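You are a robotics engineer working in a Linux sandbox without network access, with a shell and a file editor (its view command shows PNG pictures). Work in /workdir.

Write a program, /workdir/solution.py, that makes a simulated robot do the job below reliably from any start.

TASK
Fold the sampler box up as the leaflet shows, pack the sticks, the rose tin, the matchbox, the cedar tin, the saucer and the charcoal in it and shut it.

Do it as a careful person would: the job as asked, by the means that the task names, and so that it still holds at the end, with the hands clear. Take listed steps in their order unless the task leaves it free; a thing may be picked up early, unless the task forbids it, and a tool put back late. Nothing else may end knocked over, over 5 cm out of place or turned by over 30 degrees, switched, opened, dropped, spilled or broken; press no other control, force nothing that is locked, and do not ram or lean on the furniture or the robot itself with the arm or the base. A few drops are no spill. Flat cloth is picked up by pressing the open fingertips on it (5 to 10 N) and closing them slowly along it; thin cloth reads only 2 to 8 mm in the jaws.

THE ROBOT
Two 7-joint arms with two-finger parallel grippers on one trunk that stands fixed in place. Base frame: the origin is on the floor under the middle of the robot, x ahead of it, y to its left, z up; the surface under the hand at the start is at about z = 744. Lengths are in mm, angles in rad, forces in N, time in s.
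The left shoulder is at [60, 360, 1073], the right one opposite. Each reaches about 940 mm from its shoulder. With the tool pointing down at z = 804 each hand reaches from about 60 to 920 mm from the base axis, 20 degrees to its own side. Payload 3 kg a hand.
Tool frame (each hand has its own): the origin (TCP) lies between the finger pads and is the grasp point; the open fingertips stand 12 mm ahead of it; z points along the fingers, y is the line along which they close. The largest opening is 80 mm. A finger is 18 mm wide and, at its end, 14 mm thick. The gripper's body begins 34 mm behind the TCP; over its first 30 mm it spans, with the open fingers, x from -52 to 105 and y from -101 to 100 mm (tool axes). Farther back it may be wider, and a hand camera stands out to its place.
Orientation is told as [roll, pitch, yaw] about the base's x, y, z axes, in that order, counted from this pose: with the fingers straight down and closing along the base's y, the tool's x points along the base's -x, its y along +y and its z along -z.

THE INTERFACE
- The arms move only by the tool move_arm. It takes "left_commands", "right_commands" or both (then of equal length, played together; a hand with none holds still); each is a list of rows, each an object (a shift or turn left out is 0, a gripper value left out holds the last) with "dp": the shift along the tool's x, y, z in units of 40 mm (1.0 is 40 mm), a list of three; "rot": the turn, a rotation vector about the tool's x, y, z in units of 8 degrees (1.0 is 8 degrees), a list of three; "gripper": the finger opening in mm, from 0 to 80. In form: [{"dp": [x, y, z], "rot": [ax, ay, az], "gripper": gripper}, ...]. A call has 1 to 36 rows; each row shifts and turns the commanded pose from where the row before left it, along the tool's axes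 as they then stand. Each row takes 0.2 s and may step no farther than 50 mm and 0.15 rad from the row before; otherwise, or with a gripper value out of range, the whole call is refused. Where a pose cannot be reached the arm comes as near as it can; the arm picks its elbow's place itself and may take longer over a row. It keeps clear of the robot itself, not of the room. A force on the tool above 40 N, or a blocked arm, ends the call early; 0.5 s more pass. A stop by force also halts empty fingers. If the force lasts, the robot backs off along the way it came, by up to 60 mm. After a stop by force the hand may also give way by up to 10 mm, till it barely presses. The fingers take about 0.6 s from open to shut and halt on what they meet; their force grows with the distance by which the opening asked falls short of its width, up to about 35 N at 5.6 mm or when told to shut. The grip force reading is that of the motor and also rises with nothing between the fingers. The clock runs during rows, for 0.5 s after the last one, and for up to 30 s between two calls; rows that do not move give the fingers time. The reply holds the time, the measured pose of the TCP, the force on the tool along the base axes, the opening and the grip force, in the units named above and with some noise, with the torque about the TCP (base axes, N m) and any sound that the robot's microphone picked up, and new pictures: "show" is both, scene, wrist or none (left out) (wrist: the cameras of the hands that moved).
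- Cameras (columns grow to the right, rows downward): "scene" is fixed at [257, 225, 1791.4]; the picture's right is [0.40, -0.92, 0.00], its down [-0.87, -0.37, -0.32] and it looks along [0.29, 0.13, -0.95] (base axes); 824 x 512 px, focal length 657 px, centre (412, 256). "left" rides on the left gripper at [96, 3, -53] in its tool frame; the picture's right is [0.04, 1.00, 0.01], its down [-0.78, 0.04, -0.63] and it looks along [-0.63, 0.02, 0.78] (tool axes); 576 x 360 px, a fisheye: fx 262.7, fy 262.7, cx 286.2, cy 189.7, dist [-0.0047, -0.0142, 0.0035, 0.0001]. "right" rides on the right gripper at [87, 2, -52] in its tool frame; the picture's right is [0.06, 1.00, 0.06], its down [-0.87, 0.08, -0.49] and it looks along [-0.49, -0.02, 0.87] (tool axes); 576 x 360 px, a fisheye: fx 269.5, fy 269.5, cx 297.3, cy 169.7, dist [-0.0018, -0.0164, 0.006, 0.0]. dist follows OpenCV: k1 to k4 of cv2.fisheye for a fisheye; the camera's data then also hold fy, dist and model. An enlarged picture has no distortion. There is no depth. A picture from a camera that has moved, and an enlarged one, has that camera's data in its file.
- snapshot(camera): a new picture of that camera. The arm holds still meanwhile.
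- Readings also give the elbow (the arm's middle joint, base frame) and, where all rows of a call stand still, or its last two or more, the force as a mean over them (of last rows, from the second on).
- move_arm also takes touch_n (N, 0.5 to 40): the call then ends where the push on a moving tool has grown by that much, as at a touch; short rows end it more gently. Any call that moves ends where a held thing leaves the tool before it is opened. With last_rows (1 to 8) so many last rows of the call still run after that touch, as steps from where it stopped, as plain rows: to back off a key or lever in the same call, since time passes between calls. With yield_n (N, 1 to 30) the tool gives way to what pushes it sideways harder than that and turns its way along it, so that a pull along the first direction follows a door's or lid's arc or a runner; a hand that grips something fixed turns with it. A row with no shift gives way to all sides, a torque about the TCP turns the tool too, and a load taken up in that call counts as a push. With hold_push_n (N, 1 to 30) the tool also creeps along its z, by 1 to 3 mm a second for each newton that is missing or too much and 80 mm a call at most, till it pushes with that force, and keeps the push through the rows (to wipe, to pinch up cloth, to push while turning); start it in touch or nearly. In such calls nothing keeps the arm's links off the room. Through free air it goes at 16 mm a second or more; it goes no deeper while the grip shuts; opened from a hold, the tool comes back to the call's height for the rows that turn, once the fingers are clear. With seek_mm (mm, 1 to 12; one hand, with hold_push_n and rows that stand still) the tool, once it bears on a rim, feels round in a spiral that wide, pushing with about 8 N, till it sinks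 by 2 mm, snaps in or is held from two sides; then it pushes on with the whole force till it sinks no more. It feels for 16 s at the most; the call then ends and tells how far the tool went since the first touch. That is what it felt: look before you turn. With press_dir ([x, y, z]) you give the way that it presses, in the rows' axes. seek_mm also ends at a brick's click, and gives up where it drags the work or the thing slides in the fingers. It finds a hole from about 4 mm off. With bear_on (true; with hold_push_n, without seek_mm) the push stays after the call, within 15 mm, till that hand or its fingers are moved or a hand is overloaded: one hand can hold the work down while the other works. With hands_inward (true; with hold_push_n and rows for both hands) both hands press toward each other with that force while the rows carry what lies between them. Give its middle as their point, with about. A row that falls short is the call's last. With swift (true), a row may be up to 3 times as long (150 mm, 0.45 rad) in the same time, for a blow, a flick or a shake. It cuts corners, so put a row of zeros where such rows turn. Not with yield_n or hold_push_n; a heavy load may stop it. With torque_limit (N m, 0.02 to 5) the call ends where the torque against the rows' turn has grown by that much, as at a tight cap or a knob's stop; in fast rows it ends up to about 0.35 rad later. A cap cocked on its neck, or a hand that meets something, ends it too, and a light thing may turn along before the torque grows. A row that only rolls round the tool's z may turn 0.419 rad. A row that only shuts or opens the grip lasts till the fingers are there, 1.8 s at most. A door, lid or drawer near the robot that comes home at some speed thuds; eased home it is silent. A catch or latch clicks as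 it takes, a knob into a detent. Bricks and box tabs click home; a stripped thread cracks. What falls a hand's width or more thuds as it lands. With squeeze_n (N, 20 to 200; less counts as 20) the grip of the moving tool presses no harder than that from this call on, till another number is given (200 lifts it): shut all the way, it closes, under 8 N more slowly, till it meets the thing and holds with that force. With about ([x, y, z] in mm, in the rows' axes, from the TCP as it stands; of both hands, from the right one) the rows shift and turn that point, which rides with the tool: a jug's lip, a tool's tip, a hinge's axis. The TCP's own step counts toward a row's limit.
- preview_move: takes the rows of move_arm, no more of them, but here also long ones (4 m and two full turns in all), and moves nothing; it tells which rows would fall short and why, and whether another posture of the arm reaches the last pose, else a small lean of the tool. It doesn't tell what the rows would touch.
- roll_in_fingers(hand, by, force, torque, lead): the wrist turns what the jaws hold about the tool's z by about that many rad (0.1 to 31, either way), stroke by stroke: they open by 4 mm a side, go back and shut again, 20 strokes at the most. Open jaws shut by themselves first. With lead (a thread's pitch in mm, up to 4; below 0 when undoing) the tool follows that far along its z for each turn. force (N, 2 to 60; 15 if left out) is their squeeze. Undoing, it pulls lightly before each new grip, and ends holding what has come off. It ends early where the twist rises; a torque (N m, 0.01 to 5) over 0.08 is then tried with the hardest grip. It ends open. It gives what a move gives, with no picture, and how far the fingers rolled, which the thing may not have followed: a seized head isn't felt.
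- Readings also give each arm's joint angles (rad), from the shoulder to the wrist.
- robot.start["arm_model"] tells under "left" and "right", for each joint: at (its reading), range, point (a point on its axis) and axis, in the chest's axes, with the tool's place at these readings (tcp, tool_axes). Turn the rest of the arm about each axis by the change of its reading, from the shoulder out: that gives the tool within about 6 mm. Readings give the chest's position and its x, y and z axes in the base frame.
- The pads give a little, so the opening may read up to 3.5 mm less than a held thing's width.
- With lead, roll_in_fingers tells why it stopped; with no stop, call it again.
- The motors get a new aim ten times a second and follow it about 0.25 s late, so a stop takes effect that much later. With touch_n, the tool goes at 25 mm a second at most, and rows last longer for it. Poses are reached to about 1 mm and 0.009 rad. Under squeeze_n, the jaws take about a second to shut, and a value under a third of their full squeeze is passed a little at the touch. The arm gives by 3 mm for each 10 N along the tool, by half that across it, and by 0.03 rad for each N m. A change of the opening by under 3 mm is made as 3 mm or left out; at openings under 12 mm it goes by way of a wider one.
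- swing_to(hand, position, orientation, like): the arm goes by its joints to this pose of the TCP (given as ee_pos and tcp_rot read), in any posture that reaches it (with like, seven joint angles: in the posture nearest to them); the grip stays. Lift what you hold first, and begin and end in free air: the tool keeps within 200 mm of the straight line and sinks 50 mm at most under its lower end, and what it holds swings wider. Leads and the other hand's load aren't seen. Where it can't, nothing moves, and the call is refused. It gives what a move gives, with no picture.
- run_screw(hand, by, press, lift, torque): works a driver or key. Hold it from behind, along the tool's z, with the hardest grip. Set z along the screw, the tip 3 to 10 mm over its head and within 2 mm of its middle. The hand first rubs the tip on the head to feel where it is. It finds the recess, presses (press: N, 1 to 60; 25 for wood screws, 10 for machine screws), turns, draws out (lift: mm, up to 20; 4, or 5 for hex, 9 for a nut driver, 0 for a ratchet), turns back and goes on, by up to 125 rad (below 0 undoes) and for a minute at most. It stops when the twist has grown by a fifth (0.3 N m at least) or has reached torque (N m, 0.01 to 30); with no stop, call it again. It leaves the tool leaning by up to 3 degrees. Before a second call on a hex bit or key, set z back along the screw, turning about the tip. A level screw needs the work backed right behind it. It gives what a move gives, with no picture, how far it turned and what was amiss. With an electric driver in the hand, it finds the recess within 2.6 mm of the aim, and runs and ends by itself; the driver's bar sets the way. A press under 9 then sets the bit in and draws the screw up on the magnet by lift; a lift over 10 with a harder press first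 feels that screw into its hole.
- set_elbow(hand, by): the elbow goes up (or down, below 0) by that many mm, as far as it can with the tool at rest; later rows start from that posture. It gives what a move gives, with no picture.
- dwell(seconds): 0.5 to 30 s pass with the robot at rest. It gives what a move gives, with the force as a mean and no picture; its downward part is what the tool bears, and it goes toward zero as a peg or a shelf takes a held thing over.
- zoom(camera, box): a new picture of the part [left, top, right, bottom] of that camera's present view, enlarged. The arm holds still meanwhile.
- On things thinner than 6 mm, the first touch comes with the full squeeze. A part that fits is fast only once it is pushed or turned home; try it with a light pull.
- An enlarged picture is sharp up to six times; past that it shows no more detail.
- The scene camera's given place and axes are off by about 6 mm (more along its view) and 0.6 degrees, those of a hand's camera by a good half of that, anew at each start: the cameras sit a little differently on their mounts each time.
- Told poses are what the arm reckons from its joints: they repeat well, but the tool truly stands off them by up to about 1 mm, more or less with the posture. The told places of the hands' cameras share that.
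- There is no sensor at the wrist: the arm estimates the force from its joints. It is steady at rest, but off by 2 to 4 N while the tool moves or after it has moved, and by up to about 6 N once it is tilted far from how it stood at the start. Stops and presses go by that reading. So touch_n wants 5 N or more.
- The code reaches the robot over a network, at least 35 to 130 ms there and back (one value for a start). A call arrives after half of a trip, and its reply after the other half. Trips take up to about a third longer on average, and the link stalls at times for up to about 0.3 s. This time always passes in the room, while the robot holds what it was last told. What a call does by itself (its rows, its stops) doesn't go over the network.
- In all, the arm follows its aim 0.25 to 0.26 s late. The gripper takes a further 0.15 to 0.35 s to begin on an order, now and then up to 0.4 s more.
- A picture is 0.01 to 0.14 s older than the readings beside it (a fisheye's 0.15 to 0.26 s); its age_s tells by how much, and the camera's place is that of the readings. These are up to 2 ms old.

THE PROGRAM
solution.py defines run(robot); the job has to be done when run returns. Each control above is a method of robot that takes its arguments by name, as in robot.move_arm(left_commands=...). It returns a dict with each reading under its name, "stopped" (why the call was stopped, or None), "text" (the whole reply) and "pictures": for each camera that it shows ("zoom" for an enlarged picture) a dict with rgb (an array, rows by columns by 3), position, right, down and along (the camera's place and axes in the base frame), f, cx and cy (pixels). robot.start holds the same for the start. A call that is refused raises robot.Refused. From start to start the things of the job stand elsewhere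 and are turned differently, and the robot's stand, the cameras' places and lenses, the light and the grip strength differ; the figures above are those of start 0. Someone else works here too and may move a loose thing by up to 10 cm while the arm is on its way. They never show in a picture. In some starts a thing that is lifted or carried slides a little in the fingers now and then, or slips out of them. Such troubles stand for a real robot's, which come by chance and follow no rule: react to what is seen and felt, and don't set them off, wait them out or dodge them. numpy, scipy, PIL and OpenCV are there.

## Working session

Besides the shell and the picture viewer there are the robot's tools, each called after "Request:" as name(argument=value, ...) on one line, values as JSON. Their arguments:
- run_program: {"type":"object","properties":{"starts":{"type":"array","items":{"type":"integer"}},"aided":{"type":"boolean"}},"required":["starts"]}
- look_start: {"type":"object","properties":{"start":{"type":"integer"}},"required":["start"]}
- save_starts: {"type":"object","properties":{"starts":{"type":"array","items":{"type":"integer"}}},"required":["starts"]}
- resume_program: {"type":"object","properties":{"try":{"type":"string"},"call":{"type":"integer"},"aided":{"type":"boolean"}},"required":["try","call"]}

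Start 0 reads:
time: 0.0
left_ee_pos: [459.0, 359.5, 1027.5]
left_tcp_rot: [0.0, 0.0, 0.0]
left_wrist_force: [0.0, 0.0, 0.0]
left_ft_torque: [0.0, 0.0, 0.0]
left_grip_width: 79.9
left_finger_force: 0.1
left_joint angles: [-0.059, -0.401, 0.059, 2.608, 0.03, 0.935, -0.023]
left_elbow: [12.9, 352.1, 1395.9]
right_ee_pos: [573.6, -20.2, 1002.8]
right_tcp_rot: [0.0, 0.0, -0.002]
right_wrist_force: [0.0, 0.0, 0.0]
right_ft_torque: [0.0, 0.0, 0.0]
right_grip_width: 79.9
right_finger_force: 0.1
right_joint angles: [0.504, 0.271, 0.087, 1.894, -0.028, 0.979, 0.604]
right_elbow: [198.9, -275.0, 1356.0]
chest position: [0.2, -0.1, 1073.0]
chest axes: [[1.0, -0.0004, 0.0], [0.0004, 1.0, 0.0], [0.0, 0.0, 1.0]]
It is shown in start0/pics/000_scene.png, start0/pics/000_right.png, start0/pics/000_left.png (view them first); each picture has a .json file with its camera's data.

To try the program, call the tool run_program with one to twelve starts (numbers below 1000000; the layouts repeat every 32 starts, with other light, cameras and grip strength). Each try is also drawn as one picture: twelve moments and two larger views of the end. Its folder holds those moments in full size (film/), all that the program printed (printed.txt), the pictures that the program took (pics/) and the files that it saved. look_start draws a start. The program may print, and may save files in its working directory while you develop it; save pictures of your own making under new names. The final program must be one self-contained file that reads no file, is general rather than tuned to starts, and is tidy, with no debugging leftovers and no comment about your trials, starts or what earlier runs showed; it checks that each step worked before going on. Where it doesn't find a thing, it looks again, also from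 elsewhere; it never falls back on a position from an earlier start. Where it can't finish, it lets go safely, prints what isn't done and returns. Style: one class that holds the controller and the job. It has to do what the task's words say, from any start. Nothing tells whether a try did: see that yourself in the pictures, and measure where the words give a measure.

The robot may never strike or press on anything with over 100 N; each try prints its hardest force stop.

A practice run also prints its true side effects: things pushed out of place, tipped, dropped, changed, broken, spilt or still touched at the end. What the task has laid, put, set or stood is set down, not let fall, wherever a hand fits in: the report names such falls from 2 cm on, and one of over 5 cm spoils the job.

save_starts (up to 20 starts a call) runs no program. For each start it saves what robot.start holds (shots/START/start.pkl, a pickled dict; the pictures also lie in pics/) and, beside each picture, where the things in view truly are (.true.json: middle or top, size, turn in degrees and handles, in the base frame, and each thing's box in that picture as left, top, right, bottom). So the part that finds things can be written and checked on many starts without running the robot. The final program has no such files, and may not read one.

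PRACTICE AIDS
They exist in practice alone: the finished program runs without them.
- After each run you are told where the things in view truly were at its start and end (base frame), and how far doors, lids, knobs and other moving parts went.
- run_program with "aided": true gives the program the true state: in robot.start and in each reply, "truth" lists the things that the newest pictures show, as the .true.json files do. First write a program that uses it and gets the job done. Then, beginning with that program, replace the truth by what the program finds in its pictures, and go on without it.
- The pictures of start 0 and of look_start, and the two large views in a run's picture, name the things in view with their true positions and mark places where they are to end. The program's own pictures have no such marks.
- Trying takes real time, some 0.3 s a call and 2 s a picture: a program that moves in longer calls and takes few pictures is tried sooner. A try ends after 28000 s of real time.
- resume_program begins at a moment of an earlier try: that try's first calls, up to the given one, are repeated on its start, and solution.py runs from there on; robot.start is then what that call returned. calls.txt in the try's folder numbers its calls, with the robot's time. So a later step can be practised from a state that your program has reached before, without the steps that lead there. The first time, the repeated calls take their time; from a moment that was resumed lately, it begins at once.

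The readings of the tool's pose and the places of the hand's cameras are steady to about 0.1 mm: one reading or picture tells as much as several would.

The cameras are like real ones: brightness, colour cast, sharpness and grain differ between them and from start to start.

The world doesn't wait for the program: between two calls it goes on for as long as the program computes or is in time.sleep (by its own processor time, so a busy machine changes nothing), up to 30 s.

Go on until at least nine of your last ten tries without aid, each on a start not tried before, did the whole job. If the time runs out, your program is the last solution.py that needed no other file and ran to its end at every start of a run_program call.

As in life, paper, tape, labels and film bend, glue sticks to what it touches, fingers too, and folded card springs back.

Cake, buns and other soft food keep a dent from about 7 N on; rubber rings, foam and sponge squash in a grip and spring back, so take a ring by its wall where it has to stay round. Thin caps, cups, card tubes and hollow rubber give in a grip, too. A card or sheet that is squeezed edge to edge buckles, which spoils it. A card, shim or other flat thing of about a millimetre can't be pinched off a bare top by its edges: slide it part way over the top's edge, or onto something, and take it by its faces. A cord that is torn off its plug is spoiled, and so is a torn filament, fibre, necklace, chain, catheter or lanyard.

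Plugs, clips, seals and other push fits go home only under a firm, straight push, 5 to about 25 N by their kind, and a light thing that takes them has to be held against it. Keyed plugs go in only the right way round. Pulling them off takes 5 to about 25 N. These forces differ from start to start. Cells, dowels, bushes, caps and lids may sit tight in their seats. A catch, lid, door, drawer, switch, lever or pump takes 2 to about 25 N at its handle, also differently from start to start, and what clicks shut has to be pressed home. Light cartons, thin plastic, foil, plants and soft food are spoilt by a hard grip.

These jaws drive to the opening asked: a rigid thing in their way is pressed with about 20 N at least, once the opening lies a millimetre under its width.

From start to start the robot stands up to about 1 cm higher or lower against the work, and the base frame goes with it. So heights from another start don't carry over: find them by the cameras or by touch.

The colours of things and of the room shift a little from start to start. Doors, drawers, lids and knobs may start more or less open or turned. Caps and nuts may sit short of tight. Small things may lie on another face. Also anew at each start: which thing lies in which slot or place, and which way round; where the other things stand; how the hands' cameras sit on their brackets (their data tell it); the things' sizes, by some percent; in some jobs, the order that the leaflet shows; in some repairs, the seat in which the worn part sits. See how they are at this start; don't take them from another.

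```bash
cd /workdir && ls -laR . | head -50 && cat start0/pics/*.json && nproc && free -g && python3 -c "import cv2, scipy, numpy; print(cv2.__version__, scipy.__version__, numpy.__version__)"; pip list 2>/dev/null | head -80
```

```text
.:
total 16
drwxr-xr-x  4 agent agent 4096 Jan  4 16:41 .
drwxr-xr-x 22 root  root  4096 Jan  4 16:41 ..
drwxr-xr-x  2 agent agent 4096 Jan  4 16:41 pics
drwxr-xr-x  3 agent agent 4096 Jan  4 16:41 start0

./pics:
total 8
drwxr-xr-x 2 agent agent 4096 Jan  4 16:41 .
drwxr-xr-x 4 agent agent 4096 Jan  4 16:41 ..

./start0:
total 12
drwxr-xr-x 3 agent agent 4096 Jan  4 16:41 .
drwxr-xr-x 4 agent agent 4096 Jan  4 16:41 ..
drwxr-xr-x 2 agent agent 4096 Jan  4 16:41 pics

./start0/pics:
total 1244
drwxr-xr-x 2 agent agent   4096 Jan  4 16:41 .
drwxr-xr-x 3 agent agent   4096 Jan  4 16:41 ..
-rw-r--r-- 1 agent agent    273 Jan  1  1970 000_left.json
-rw-r--r-- 1 agent agent 312611 Jan  1  1970 000_left.png
-rw-r--r-- 1 agent agent    269 Jan  1  1970 000_right.json
-rw-r--r-- 1 agent agent 333538 Jan  1  1970 000_right.png
-rw-r--r-- 1 agent agent    196 Jan  1  1970 000_scene.json
-rw-r--r-- 1 agent agent 599268 Jan  1  1970 000_scene.png
{"position": [363.4, 363.3, 1080.3], "right": [-0.0399, 0.9991, -0.008], "down": [0.7789, 0.0361, 0.6261], "along": [0.6259, 0.0188, -0.7797], "f": 262.7, "cx": 286.2, "cy": 189.7, "fy": 262.7, "dist": [-0.0047, -0.0142, 0.0035, 0.0001], "model": "fisheye", "age_s": 0.222}{"position": [487.4, -17.2, 1055.6], "right": [-0.058, 0.9967, -0.0565], "down": [0.8703, 0.0782, 0.4864], "along": [0.4892, -0.021, -0.8719], "f": 269.5, "cx": 297.3, "cy": 169.7, "fy": 269.5, "dist": [-0.0018, -0.0164, 0.006, 0.0], "model": "fisheye", "age_s": 0.239}{"position": [257.0, 225.0, 1791.4], "right": [0.3955, -0.9185, 0.0], "down":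 [-0.8705, -0.3748, -0.3191], "along": [0.2931, 0.1262, -0.9477], "f": 656.7, "cx": 412.0, "cy": 256.0, "age_s": 0.068}2
               total        used        free      shared  buff/cache   available
Mem:               3           0           3           0           0           3
Swap:              0           0           0
4.12.0 1.16.1 2.3.5
```

View /workdir/start0/pics/000_scene.png

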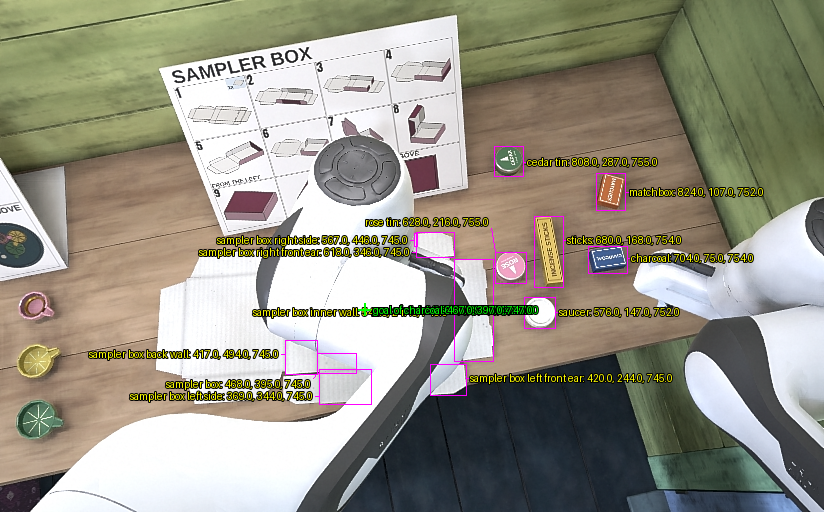

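View /workdir/start0/pics/000_right.png

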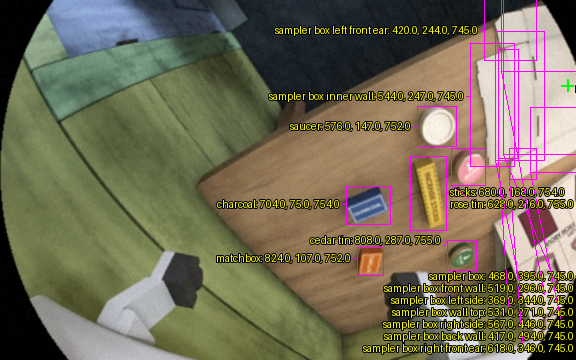

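View /workdir/start0/pics/000_left.png

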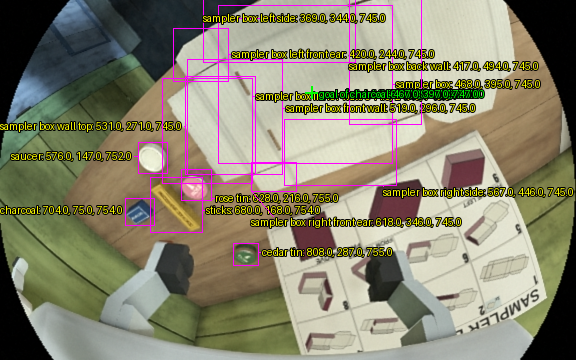

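Request:
save_starts(starts=[0,1,2,3,4,5,6,7,8,9,10,11,12,13,14,15])

```text
shots/0: start.pkl, pics/000_scene.true.json, pics/000_right.true.json, pics/000_left.true.json
shots/1: start.pkl, pics/000_scene.true.json, pics/000_right.true.json, pics/000_left.true.json
shots/2: start.pkl, pics/000_scene.true.json, pics/000_right.true.json, pics/000_left.true.json
shots/3: start.pkl, pics/000_scene.true.json, pics/000_right.true.json, pics/000_left.true.json
shots/4: start.pkl, pics/000_scene.true.json, pics/000_right.true.json, pics/000_left.true.json
shots/5: start.pkl, pics/000_scene.true.json, pics/000_right.true.json, pics/000_left.true.json
shots/6: start.pkl, pics/000_scene.true.json, pics/000_right.true.json, pics/000_left.true.json
shots/7: start.pkl, pics/000_scene.true.json, pics/000_right.true.json, pics/000_left.true.json
shots/8: start.pkl, pics/000_scene.true.json, pics/000_right.true.json, pics/000_left.true.json
shots/9: start.pkl, pics/000_scene.true.json, pics/000_right.true.json, pics/000_left.true.json
shots/10: start.pkl, pics/000_scene.true.json, pics/000_right.true.json, pics/000_left.true.json
shots/11: start.pkl, pics/000_scene.true.json, pics/000_right.true.json, pics/000_left.true.json
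shots/12: start.pkl, pics/000_scene.true.json, pics/000_right.true.json, pics/000_left.true.json
shots/13: start.pkl, pics/000_scene.true.json, pics/000_right.true.json, pics/000_left.true.json
shots/14: start.pkl, pics/000_scene.true.json, pics/000_right.true.json, pics/000_left.true.json
shots/15: start.pkl, pics/000_scene.true.json, pics/000_right.true.json, pics/000_left.true.json
```

```bash
cd /workdir && ls -R shots/0 && cat shots/0/pics/000_scene.true.json && python3 -c "
import pickle
d=pickle.load(open('shots/0/start.pkl','rb'))
for k,v in d.items():
    if k!='pictures': print(k, v)
for k,v in d['pictures'].items(): print(k, {a:(b if a!='rgb' else b.shape) for a,b in v.items()})
"
```

```text
shots/0:
pics
start.pkl

shots/0/pics:
000_left.json
000_left.png
000_left.true.json
000_right.json
000_right.png
000_right.true.json
000_scene.json
000_scene.png
000_scene.true.json
{"time_s": 0.0, "things": [{"name": "sampler box", "centre": [468.0, 395.0, 745.0], "size": [173.0, 173.0, 3.0], "yaw": 27.0, "tilt": 0, "foot_top_z": [744.0, 747.0], "box": [317, 353, 356, 373]}, {"name": "sticks", "centre": [680.0, 168.0, 754.0], "size": [115.0, 26.0, 20.0], "yaw": 29.0, "tilt": 0, "foot_top_z": [744.0, 764.0], "box": [534, 216, 563, 287]}, {"name": "sampler box inside", "top": [467.0, 397.0, 747.0], "size": [146.0, 136.0], "yaw": 27.0}, {"name": "rose tin", "centre": [628.0, 216.0, 755.0], "size": [48.0, 48.0, 22.0], "yaw": 141.0, "tilt": 0, "foot_top_z": [744.0, 766.0], "box": [495, 252, 526, 283]}, {"name": "matchbox", "centre": [824.0, 107.0, 752.0], "size": [53.0, 36.0, 16.0], "yaw": -174.0, "tilt": 0, "foot_top_z": [744.0, 760.0], "box": [596, 173, 625, 210]}, {"name": "cedar tin", "centre": [808.0, 287.0, 755.0], "size": [48.0, 48.0, 22.0], "yaw": 36.0, "tilt": 0,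 "foot_top_z": [744.0, 766.0], "box": [494, 146, 523, 176]}, {"name": "saucer", "centre": [576.0, 147.0, 752.0], "size": [48.0, 48.0, 16.0], "yaw": 100.0, "tilt": 0, "foot_top_z": [744.0, 760.0], "box": [524, 297, 555, 328]}, {"name": "charcoal", "centre": [704.0, 75.0, 754.0], "size": [52.0, 34.0, 20.0], "yaw": 122.0, "tilt": 0, "foot_top_z": [744.0, 764.0], "box": [588, 246, 627, 273]}, {"name": "sampler box front wall", "centre": [519.0, 296.0, 745.0], "moves": "turns", "axis": [-0.89, -0.46, 0.0], "pivot": [507.0, 318.0, 745.0], "now": -0.0, "shut_open": [90.0, 0.0]}, {"name": "sampler box left side", "centre": [369.0, 344.0, 745.0], "moves": "turns", "axis": [-0.46, 0.89, 0.0], "pivot": [391.0, 356.0, 745.0], "now": 0.0, "shut_open": [90.0, 0.0], "box": [319, 369, 371, 404]}, {"name": "sampler box wall top", "centre": [531.0, 271.0, 745.0], "moves": "turns", "axis": [-0.89, -0.46, 0.0], "pivot": [530.0, 274.0, 745.0], "now": -0.0, "shut_open": [90.0, 0.0]}, {"name": "sampler box left front ear", "centre": [420.0, 244.0, 745.0], "handles": [[440.0, 229.0, 745.0]], "moves": "turns", "axis": [-0.89, -0.46, 0.0], "pivot": [406.0, 270.0, 745.0], "now": -0.0, "shut_open": [90.0, 0.0], "box": [430, 364, 466, 395]}, {"name": "sampler box right side", "centre": [567.0, 446.0, 745.0], "moves": "turns", "axis": [0.46, -0.89, 0.0], "pivot": [545.0, 435.0, 745.0], "now": 0.0, "shut_open": [90.0, 0.0], "box": [414, 233, 417, 246]}, {"name": "sampler box back wall", "centre": [417.0, 494.0, 745.0], "moves": "turns", "axis": [0.89, 0.46, 0.0], "pivot": [428.0, 472.0, 745.0], "now": -0.0, "shut_open": [90.0, 0.0], "box": [285, 340, 317, 374]}, {"name": "sampler box inner wall", "centre": [544.0, 247.0, 745.0], "handles": [[551.0, 233.0, 745.0]], "moves": "turns", "axis": [-0.89, -0.46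, 0.0], "pivot": [533.0, 268.0, 745.0], "now": 0.0, "shut_open": [90.0, 0.0], "box": [454, 259, 493, 361]}, {"name": "sampler box right front ear", "centre": [618.0, 346.0, 745.0], "handles": [[625.0, 323.0, 745.0]], "moves": "turns", "axis": [-0.89, -0.46, 0.0], "pivot": [605.0, 372.0, 745.0], "now": -0.0, "shut_open": [90.0, 0.0], "box": [416, 232, 454, 257]}]}stopped None
text time: 0.0
left_ee_pos: [459.0, 359.5, 1027.5]
left_tcp_rot: [0.0, 0.0, 0.0]
left_wrist_force: [0.0, 0.0, 0.0]
left_ft_torque: [0.0, 0.0, 0.0]
left_grip_width: 79.9
left_finger_force: 0.1
left_joint angles: [-0.059, -0.401, 0.059, 2.608, 0.03, 0.935, -0.023]
left_elbow: [12.9, 352.1, 1395.9]
right_ee_pos: [573.6, -20.2, 1002.8]
right_tcp_rot: [0.0, 0.0, -0.002]
right_wrist_force: [0.0, 0.0, 0.0]
right_ft_torque: [0.0, 0.0, 0.0]
right_grip_width: 79.9
right_finger_force: 0.1
right_joint angles: [0.504, 0.271, 0.087, 1.894, -0.028, 0.979, 0.604]
right_elbow: [198.9, -275.0, 1356.0]
chest position: [0.2, -0.1, 1073.0]
chest axes: [[1.0, -0.0004, 0.0], [0.0004, 1.0, 0.0], [0.0, 0.0, 1.0]]
time 0.0
left_ee_pos [459.0, 359.5, 1027.5]
left_tcp_rot [0.0, 0.0, 0.0]
left_wrist_force [0.0, 0.0, 0.0]
left_ft_torque [0.0, 0.0, 0.0]
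left_grip_width 79.9
left_finger_force 0.1
left_joint angles [-0.059, -0.401, 0.059, 2.608, 0.03, 0.935, -0.023]
left_elbow [12.9, 352.1, 1395.9]
right_ee_pos [573.6, -20.2, 1002.8]
right_tcp_rot [0.0, 0.0, -0.002]
right_wrist_force [0.0, 0.0, 0.0]
right_ft_torque [0.0, 0.0, 0.0]
right_grip_width 79.9
right_finger_force 0.1
right_joint angles [0.504, 0.271, 0.087, 1.894, -0.028, 0.979, 0.604]
right_elbow [198.9, -275.0, 1356.0]
chest position [0.2, -0.1, 1073.0]
chest axes [[1.0, -0.0004, 0.0], [0.0004, 1.0, 0.0], [0.0, 0.0, 1.0]]
arm_model {'left': {'at': [-0.05969, -0.40073, 0.05917, 2.60682, 0.02897, 0.9355, -0.02217], 'range': [[-2.86234, 2.86234], [-1.72788, 1.72788], [-2.86234, 2.86234], [0.10472, 3.03687], [-2.86234, 2.86234], [-0.57596, 3.12414], [-3.64774, 2.07694]], 'point': [[60.0, 360.0, 0.0], [60.0, 360.0, 0.0], [-63.1, 352.6, 291.0], [12.9, 352.3, 323.1], [370.8, 357.9, 161.4], [370.8, 357.9, 161.4], [458.8, 359.9, 54.4]], 'axis': [[0.0, 0.0, -1.0], [-0.0597, 0.9982, 0.0], [0.3895, 0.0233, -0.9208], [-0.0052, 0.9997, 0.0231], [-0.8045, -0.0179, 0.5937], [-0.0224, 0.9998, -0.0002], [0.0005, 0.0002, 1.0]], 'slides': [False, False, False, False, False, False, False], 'tcp': [458.7, 359.8, -45.6], 'tool_axes': [[-1.0, -0.0002, 0.0005], [-0.0002, 1.0, -0.0002], [-0.0005, -0.0002, -1.0]]}, 'right': {'at': [0.5044, 0.26965, 0.08657, 1.89455, -0.02775, 0.97878, 0.60406], 'range': [[-2.86234, 2.86234], [-1.72788, 1.72788], [-2.86234, 2.86234], [0.10472, 3.03687], [-2.86234, 2.86234], [-0.57596, 3.12414], [-3.64774, 2.07694]], 'point': [[60.0, -360.0, 0.0], [60.0, -360.0, 0.0], [133.7, -319.3, 304.6], [199.6, -274.8, 282.7], [501.2, -69.8, 136.8], [501.2, -69.8, 136.8], [573.6, -19.8, 29.7]], 'axis': [[0.0, 0.0, 1.0], [-0.4832, 0.8755, 0.0], [0.2332, 0.1287, 0.9639],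 [-0.5544, 0.8319, 0.023], [0.6832, 0.4708, -0.5582], [-0.5674, 0.8234, 0.0], [-0.0002, -0.0001, -1.0]], 'slides': [False, False, False, False, False, False, False], 'tcp': [573.6, -19.9, -70.3], 'tool_axes': [[-1.0, 0.0007, 0.0002], [0.0007, 1.0, -0.0001], [-0.0002, -0.0001, -1.0]]}}
scene {'position': array([ 257. ,  225. , 1791.4]), 'right': array([ 0.3955, -0.9185,  0.    ]), 'down': array([-0.8705, -0.3748, -0.3191]), 'along': array([ 0.2931,  0.1262, -0.9477]), 'f': 656.7, 'cx': 412.0, 'cy': 256.0, 'age_s': 0.068, 'rgb': (512, 824, 3)}
right {'position': array([ 487.4,  -17.2, 1055.6]), 'right': array([-0.058 ,  0.9967, -0.0565]), 'down': array([0.8703, 0.0782, 0.4864]), 'along': array([ 0.4892, -0.021 , -0.8719]), 'f': 269.5, 'cx': 297.3, 'cy': 169.7, 'fy': 269.5, 'dist': array([-0.0018, -0.0164,  0.006 ,  0.    ]), 'model': 'fisheye', 'age_s': 0.239, 'rgb': (360, 576, 3)}
left {'position': array([ 363.4,  363.3, 1080.3]), 'right': array([-0.0399,  0.9991, -0.008 ]), 'down': array([0.7789, 0.0361, 0.6261]), 'along': array([ 0.6259,  0.0188, -0.7797]), 'f': 262.7, 'cx': 286.2, 'cy': 189.7, 'fy': 262.7, 'dist': array([-0.0047, -0.0142,  0.0035,  0.0001]), 'model': 'fisheye', 'age_s': 0.222, 'rgb': (360, 576, 3)}
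```

Request:
save_starts(starts=[16,17,18,19,20,21,22,23,24,25,26,27,28,29,30,31])

```text
shots/16: start.pkl, pics/000_scene.true.json, pics/000_right.true.json, pics/000_left.true.json
shots/17: start.pkl, pics/000_scene.true.json, pics/000_right.true.json, pics/000_left.true.json
shots/18: start.pkl, pics/000_scene.true.json, pics/000_right.true.json, pics/000_left.true.json
shots/19: start.pkl, pics/000_scene.true.json, pics/000_right.true.json, pics/000_left.true.json
shots/20: start.pkl, pics/000_scene.true.json, pics/000_right.true.json, pics/000_left.true.json
shots/21: start.pkl, pics/000_scene.true.json, pics/000_right.true.json, pics/000_left.true.json
shots/22: start.pkl, pics/000_scene.true.json, pics/000_right.true.json, pics/000_left.true.json
shots/23: start.pkl, pics/000_scene.true.json, pics/000_right.true.json, pics/000_left.true.json
shots/24: start.pkl, pics/000_scene.true.json, pics/000_right.true.json, pics/000_left.true.json
shots/25: start.pkl, pics/000_scene.true.json, pics/000_right.true.json, pics/000_left.true.json
shots/26: start.pkl, pics/000_scene.true.json, pics/000_right.true.json, pics/000_left.true.json
shots/27: start.pkl, pics/000_scene.true.json, pics/000_right.true.json, pics/000_left.true.json
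shots/28: start.pkl, pics/000_scene.true.json, pics/000_right.true.json, pics/000_left.true.json
shots/29: start.pkl, pics/000_scene.true.json, pics/000_right.true.json, pics/000_left.true.json
shots/30: start.pkl, pics/000_scene.true.json, pics/000_right.true.json, pics/000_left.true.json
shots/31: start.pkl, pics/000_scene.true.json, pics/000_right.true.json, pics/000_left.true.json
```

```bash
cd /workdir && mkdir -p dev out && cat > dev/mont.py <<'E'
import pickle, numpy as np, cv2
from PIL import Image
for part in range(3):
    ims=[]
    for s in range(part*12,min(32,part*12+12)):
        d=pickle.load(open(f'shots/{s}/start.pkl','rb'))
        im=cv2.resize(d['pictures']['scene']['rgb'],(618,384),interpolation=cv2.INTER_AREA)
        cv2.putText(im,str(s),(5,25),0,0.9,(255,0,0),2)
        ims.append(im)
    while len(ims)%3: ims.append(ims[0]*0)
    M=np.vstack([np.hstack(ims[i:i+3]) for i in range(0,len(ims),3)])
    Image.fromarray(M).save(f'out/mont{part}.png')
E
python3 dev/mont.py
python3 - <<'E'
import json,pickle
for s in range(32):
    T={}
    for c in ['scene','left','right']:
        for t in json.load(open(f'/workdir/shots/{s}/pics/000_{c}.true.json'))['things']: T[t['name']]=t
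    d=pickle.load(open(f'/workdir/shots/{s}/start.pkl','rb'))
    b=T.get('sampler box',{})
    print(s,b.get('centre'),b.get('size'),b.get('yaw'),T.get('sampler box inside',{}).get('size'),[ (n[:3],[int(x) for x in T[n]['centre'][:2]]) for n in ['sticks','rose tin','matchbox','cedar tin','saucer','charcoal'] if n in T], len(T))
E
```

```text
0 [468.0, 395.0, 745.0] [173.0, 173.0, 3.0] 27.0 [146.0, 136.0] [('sti', [680, 168]), ('ros', [628, 216]), ('mat', [824, 107]), ('ced', [808, 287]), ('sau', [576, 147]), ('cha', [704, 75])] 16
1 [647.0, -2.0, 736.0] [173.0, 173.0, 3.0] 7.0 [146.0, 136.0] [('sti', [604, -395]), ('ros', [692, -256]), ('mat', [768, -254]), ('ced', [909, -230]), ('sau', [818, -310]), ('cha', [626, -246])] 16
2 [520.0, 186.0, 746.0] [173.0, 173.0, 3.0] 21.0 [146.0, 136.0] [('sti', [556, -248]), ('ros', [721, -146]), ('mat', [620, -157]), ('ced', [486, -88]), ('sau', [544, -349]), ('cha', [857, -138])] 16
3 [411.0, 17.0, 733.0] [173.0, 173.0, 3.0] -2.0 [146.0, 136.0] [('sti', [441, -325]), ('ros', [621, -443]), ('mat', [635, -351]), ('ced', [318, -318]), ('sau', [295, -252]), ('cha', [549, -322])] 16
4 [675.0, 105.0, 747.0] [173.0, 173.0, 3.0] 28.0 [146.0, 136.0] [('sti', [693, -209]), ('ros', [870, -168]), ('mat', [805, -341]), ('ced', [878, -246]), ('sau', [645, -152]), ('cha', [774, -133])] 16
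5 [628.0, -4.0, 745.0] [173.0, 173.0, 3.0] 7.0 [146.0, 136.0] [('sti', [615, -410]), ('ros', [890, -255]), ('mat', [860, -369]), ('ced', [698, -233]), ('sau', [589, -306]), ('cha', [679, -399])] 16
6 [524.0, -10.0, 745.0] [173.0, 173.0, 3.0] 2.0 [146.0, 136.0] [('sti', [482, -478]), ('ros', [663, -419]), ('mat', [527, -397]), ('ced', [364, -544]), ('sau', [662, -510]), ('cha', [462, -356])] 16
7 [612.0, 166.0, 746.0] [173.0, 173.0, 3.0] 9.0 [146.0, 136.0] [('sti', [548, -98]), ('ros', [783, -182]), ('mat', [911, -209]), ('ced', [681, -279]), ('sau', [640, -82]), ('cha', [711, -87])] 16
8 [533.0, 7.0, 740.0] [173.0, 173.0, 3.0] 16.0 [146.0, 136.0] [('sti', [522, -416]), ('ros', [646, -214]), ('mat', [627, -309]), ('ced', [568, -229]), ('sau', [816, -260]), ('cha', [829, -384])] 16
9 [525.0, -27.0, 747.0] [173.0, 173.0, 3.0] 8.0 [146.0, 136.0] [('sti', [404, -314]), ('ros', [652, -306]), ('mat', [519, -284]), ('ced', [501, -432]), ('sau', [560, -361]), ('cha', [610, -452])] 16
10 [425.0, -36.0, 748.0] [173.0, 173.0, 3.0] -13.0 [146.0, 136.0] [('sti', [447, -447]), ('ros', [657, -383]), ('mat', [346, -336]), ('ced', [628, -469]), ('sau', [306, -425]), ('cha', [548, -386])] 16
11 [621.0, -12.0, 734.0] [173.0, 173.0, 3.0] -3.0 [146.0, 136.0] [('sti', [783, -223]), ('ros', [922, -255]), ('mat', [822, -276]), ('ced', [622, -259]), ('sau', [890, -363]), ('cha', [698, -417])] 16
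12 [597.0, -31.0, 743.0] [173.0, 173.0, 3.0] -24.0 [146.0, 136.0] [('sti', [701, -515]), ('ros', [655, -266]), ('mat', [535, -310]), ('ced', [493, -403]), ('sau', [565, -428]), ('cha', [753, -377])] 16
13 [523.0, 68.0, 743.0] [173.0, 173.0, 3.0] 6.0 [146.0, 136.0] [('sti', [540, -236]), ('ros', [461, -243]), ('mat', [767, -218]), ('ced', [608, -287]), ('sau', [559, -356]), ('cha', [729, -320])] 16
14 [650.0, 23.0, 739.0] [173.0, 173.0, 3.0] 9.0 [146.0, 136.0] [('sti', [615, -324]), ('ros', [762, -265]), ('mat', [750, -364]), ('ced', [850, -270]), ('sau', [553, -238]), ('cha', [625, -203])] 16
15 [522.0, 9.0, 742.0] [173.0, 173.0, 3.0] 12.0 [146.0, 136.0] [('sti', [549, -387]), ('ros', [735, -283]), ('mat', [829, -279]), ('ced', [673, -336]), ('sau', [506, -232]), ('cha', [646, -223])] 16
16 [550.0, 19.0, 736.0] [173.0, 173.0, 3.0] 18.0 [146.0, 136.0] [('sti', [652, -241]), ('ros', [763, -351]), ('mat', [916, -223]), ('ced', [535, -398]), ('sau', [754, -222]), ('cha', [675, -169])] 16
17 [525.0, 165.0, 734.0] [173.0, 173.0, 3.0] 2.0 [146.0, 136.0] [('sti', [629, -80]), ('ros', [548, -192]), ('mat', [720, -342]), ('ced', [495, -147]), ('sau', [618, -281]), ('cha', [810, -222])] 16
18 [435.0, 102.0, 748.0] [173.0, 173.0, 3.0] 7.0 [146.0, 136.0] [('sti', [502, -186]), ('ros', [644, -112]), ('mat', [410, -162]), ('ced', [496, -316]), ('sau', [582, -298]), ('cha', [673, -255])] 16
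19 [532.0, -71.0, 739.0] [173.0, 173.0, 3.0] -15.0 [146.0, 136.0] [('sti', [502, -563]), ('ros', [621, -540]), ('mat', [433, -312]), ('ced', [674, -407]), ('sau', [564, -416]), ('cha', [598, -337])] 16
20 [561.0, 38.0, 750.0] [173.0, 173.0, 3.0] 13.0 [146.0, 136.0] [('sti', [488, -334]), ('ros', [698, -386]), ('mat', [612, -183]), ('ced', [486, -198]), ('sau', [694, -277]), ('cha', [592, -389])] 16
21 [635.0, -20.0, 747.0] [173.0, 173.0, 3.0] -4.0 [146.0, 136.0] [('sti', [550, -409]), ('ros', [682, -443]), ('mat', [483, -472]), ('ced', [712, -346]), ('sau', [565, -300]), ('cha', [839, -440])] 16
22 [486.0, 349.0, 745.0] [173.0, 173.0, 3.0] 44.0 [146.0, 136.0] [('sti', [644, 44]), ('ros', [891, 226]), ('mat', [795, 66]), ('ced', [567, -2]), ('sau', [777, 210]), ('cha', [686, 164])] 16
23 [512.0, 172.0, 744.0] [173.0, 173.0, 3.0] -3.0 [146.0, 136.0] [('sti', [480, -187]), ('ros', [576, -189]), ('mat', [635, -57]), ('ced', [850, -179]), ('sau', [753, -225]), ('cha', [540, -314])] 16
24 [533.0, 57.0, 742.0] [173.0, 173.0, 3.0] 30.0 [146.0, 136.0] [('sti', [519, -271]), ('ros', [482, -356]), ('mat', [565, -185]), ('ced', [731, -276]), ('sau', [487, -199]), ('cha', [686, -193])] 16
25 [427.0, 85.0, 744.0] [173.0, 173.0, 3.0] -4.0 [146.0, 136.0] [('sti', [395, -396]), ('ros', [507, -231]), ('mat', [369, -198]), ('ced', [593, -339]), ('sau', [656, -237]), ('cha', [506, -361])] 16
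26 [436.0, 41.0, 749.0] [173.0, 173.0, 3.0] 2.0 [146.0, 136.0] [('sti', [384, -363]), ('ros', [510, -340]), ('mat', [466, -223]), ('ced', [555, -204]), ('sau', [597, -314]), ('cha', [370, -209])] 16
27 [548.0, 6.0, 750.0] [173.0, 173.0, 3.0] -8.0 [146.0, 136.0] [('sti', [418, -351]), ('ros', [419, -203]), ('mat', [684, -434]), ('ced', [715, -344]), ('sau', [467, -449]), ('cha', [583, -363])] 16
28 [526.0, 90.0, 740.0] [173.0, 173.0, 3.0] 30.0 [146.0, 136.0] [('sti', [530, -243]), ('ros', [712, -206]), ('mat', [831, -215]), ('ced', [522, -323]), ('sau', [487, -129]), ('cha', [647, -372])] 16
29 [599.0, 104.0, 741.0] [173.0, 173.0, 3.0] 1.0 [146.0, 136.0] [('sti', [500, -322]), ('ros', [665, -247]), ('mat', [631, -160]), ('ced', [601, -444]), ('sau', [660, -328]), ('cha', [600, -288])] 16
30 [453.0, 62.0, 735.0] [173.0, 173.0, 3.0] -5.0 [146.0, 136.0] [('sti', [546, -298]), ('ros', [406, -373]), ('mat', [746, -334]), ('ced', [416, -221]), ('sau', [503, -418]), ('cha', [581, -413])] 16
31 [558.0, 35.0, 732.0] [173.0, 173.0, 3.0] 5.0 [146.0, 136.0] [('sti', [722, -431]), ('ros', [697, -252]), ('mat', [615, -384]), ('ced', [830, -192]), ('sau', [598, -236]), ('cha', [814, -331])] 16
```

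View /workdir/out/mont0.png

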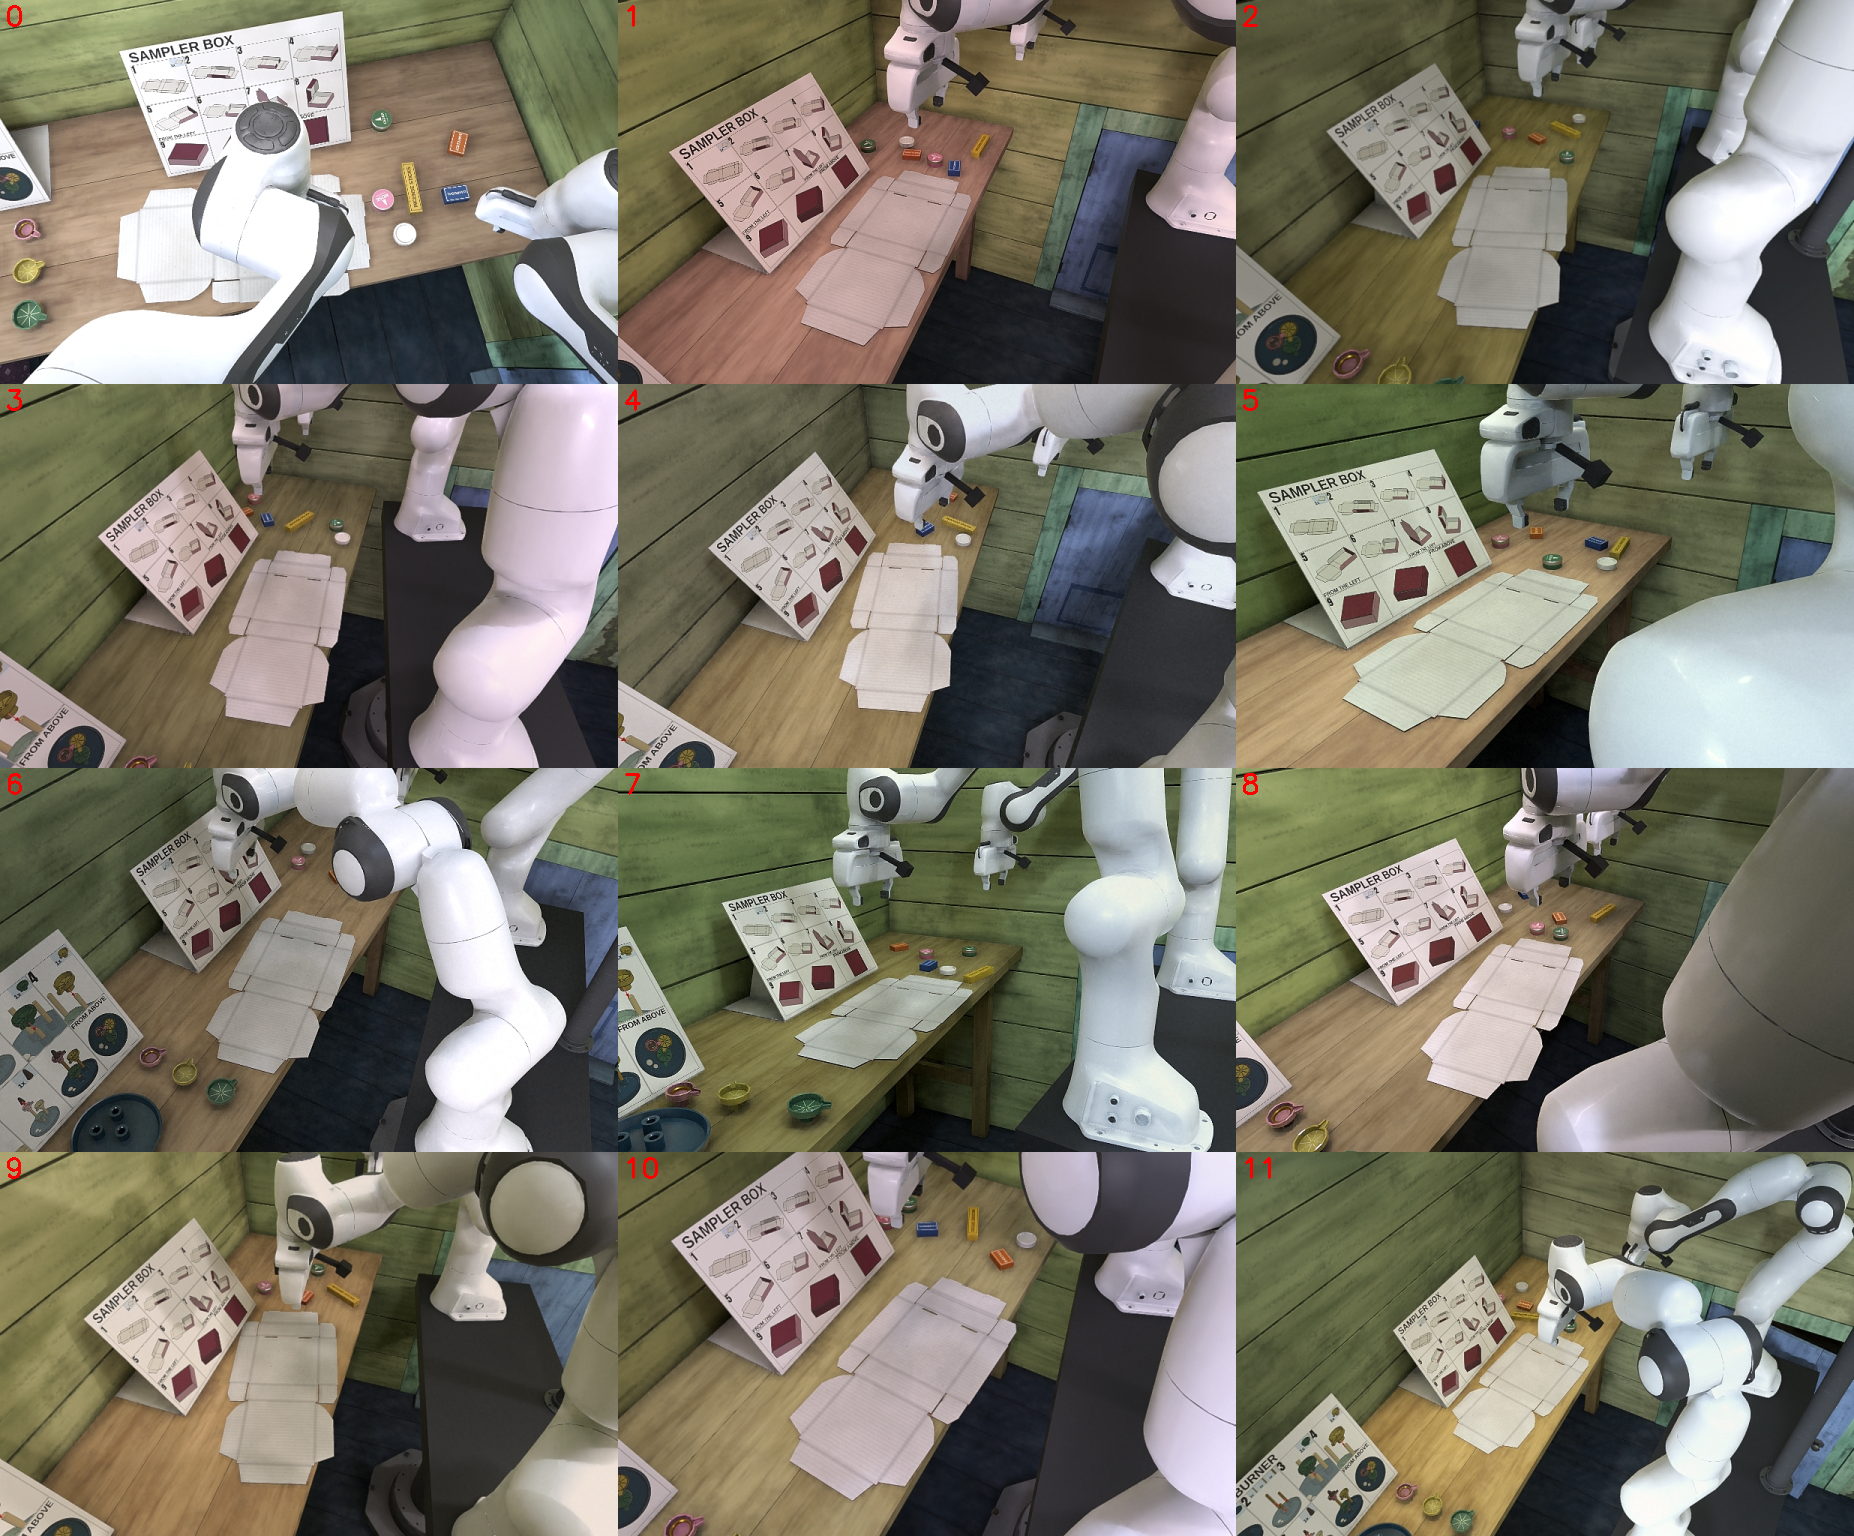

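View /workdir/out/mont1.png

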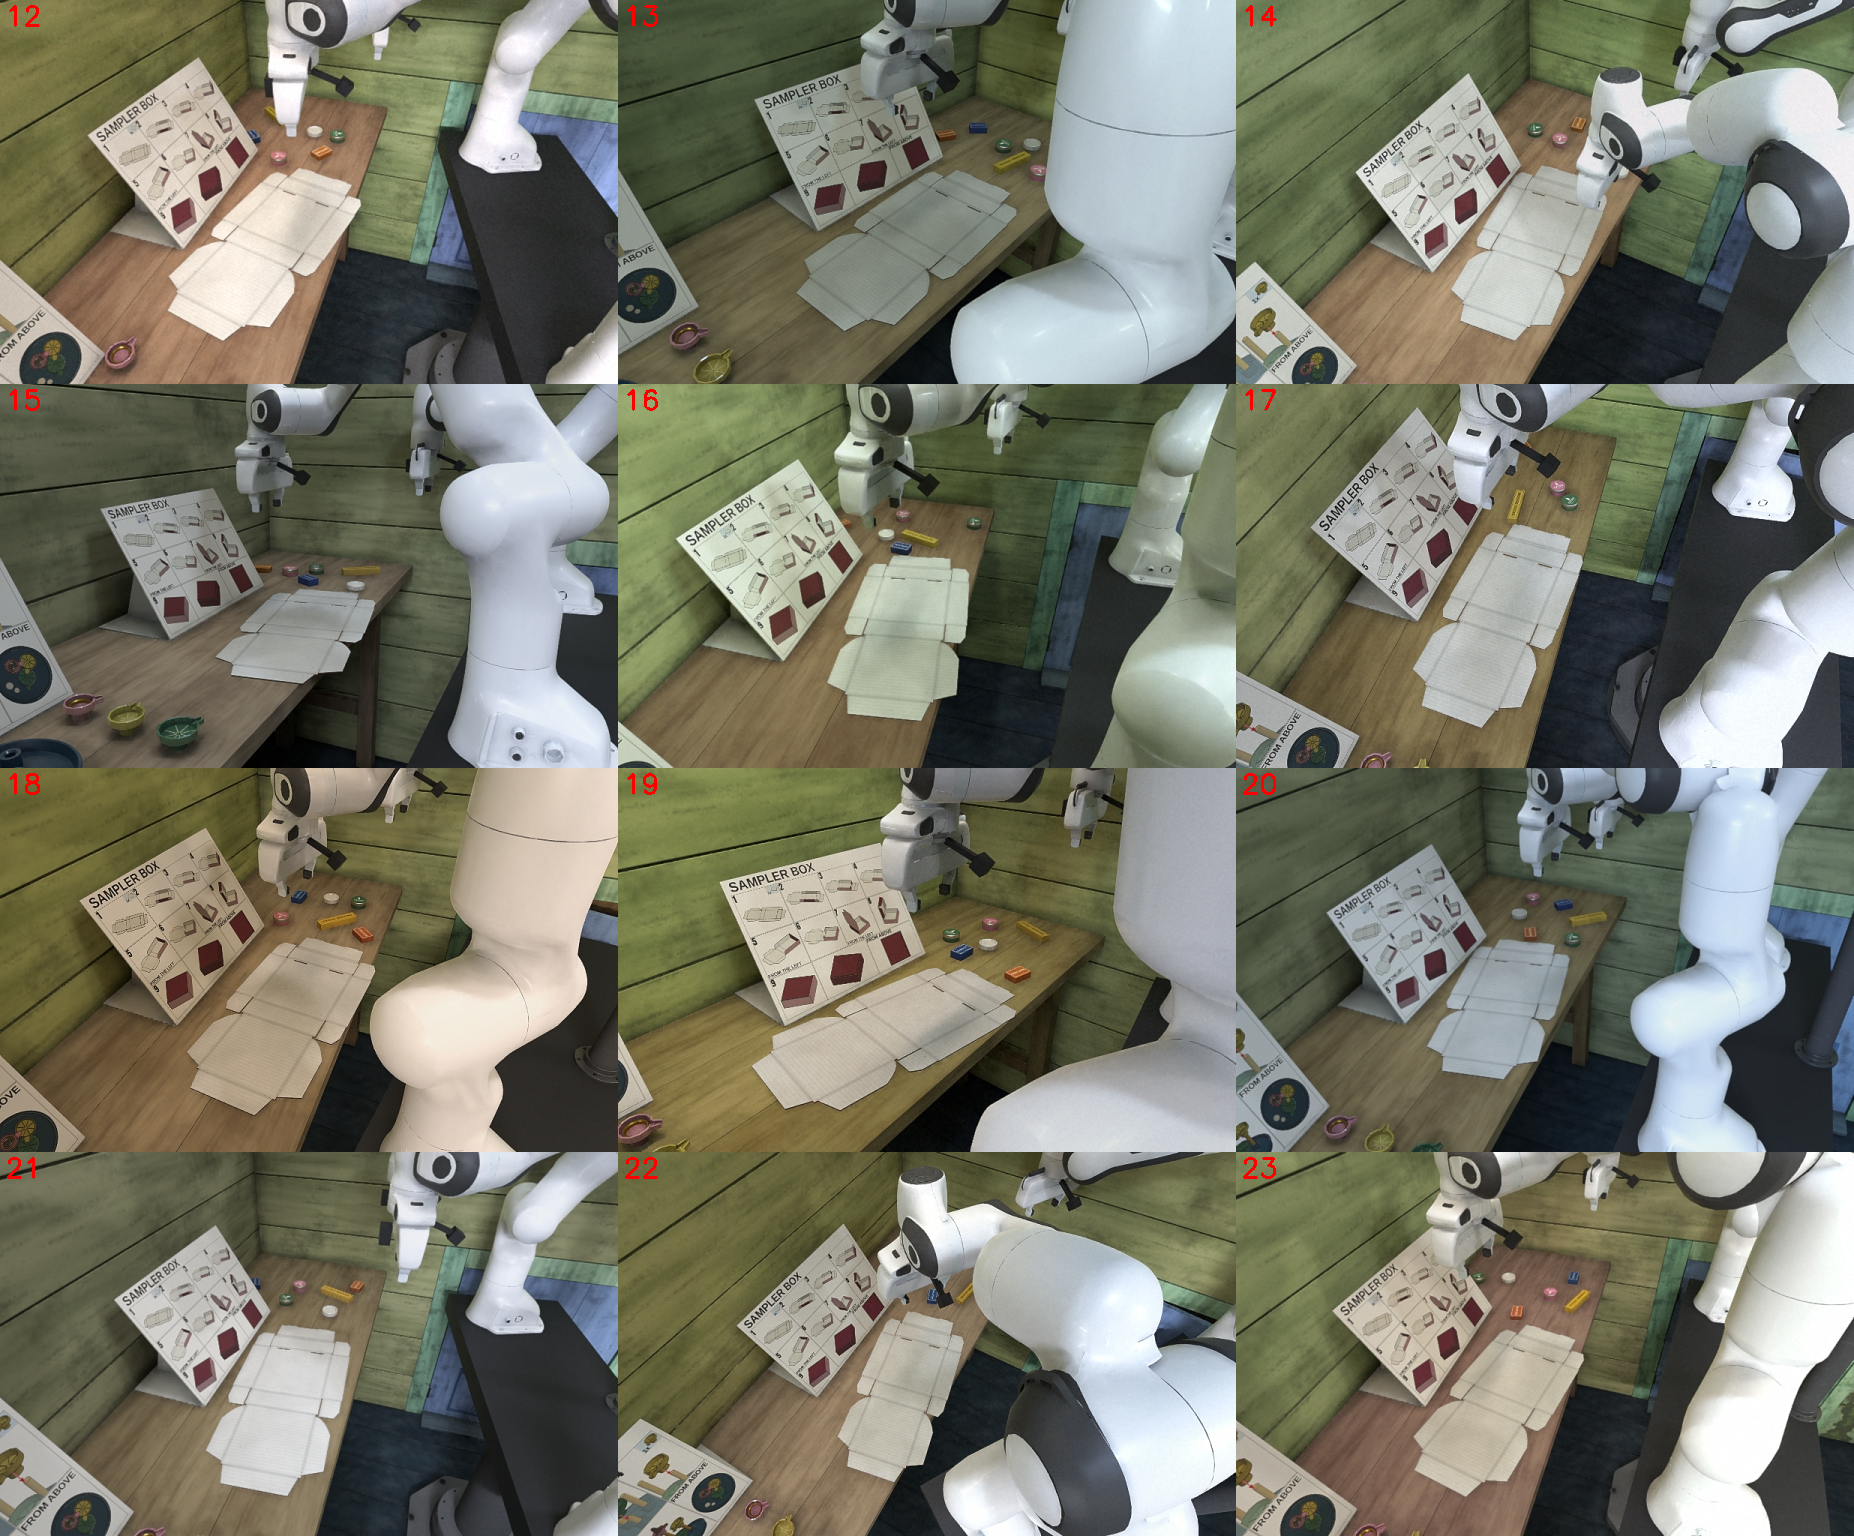

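```bash
cd /workdir && cat > solution.py <<'E'
import json
def run(robot):
    print(json.dumps(robot.start.get('truth')))
    for b in ([20,80,200,200],[130,80,310,200],[40,170,220,290],[150,140,330,260],[80,220,260,340],[180,180,360,300],[130,230,490,480]):
        r=robot.zoom(camera='scene',box=b)
        print(r['pictures']['zoom']['rgb'].shape, r['time'])
E
```

```text
(no output)
```

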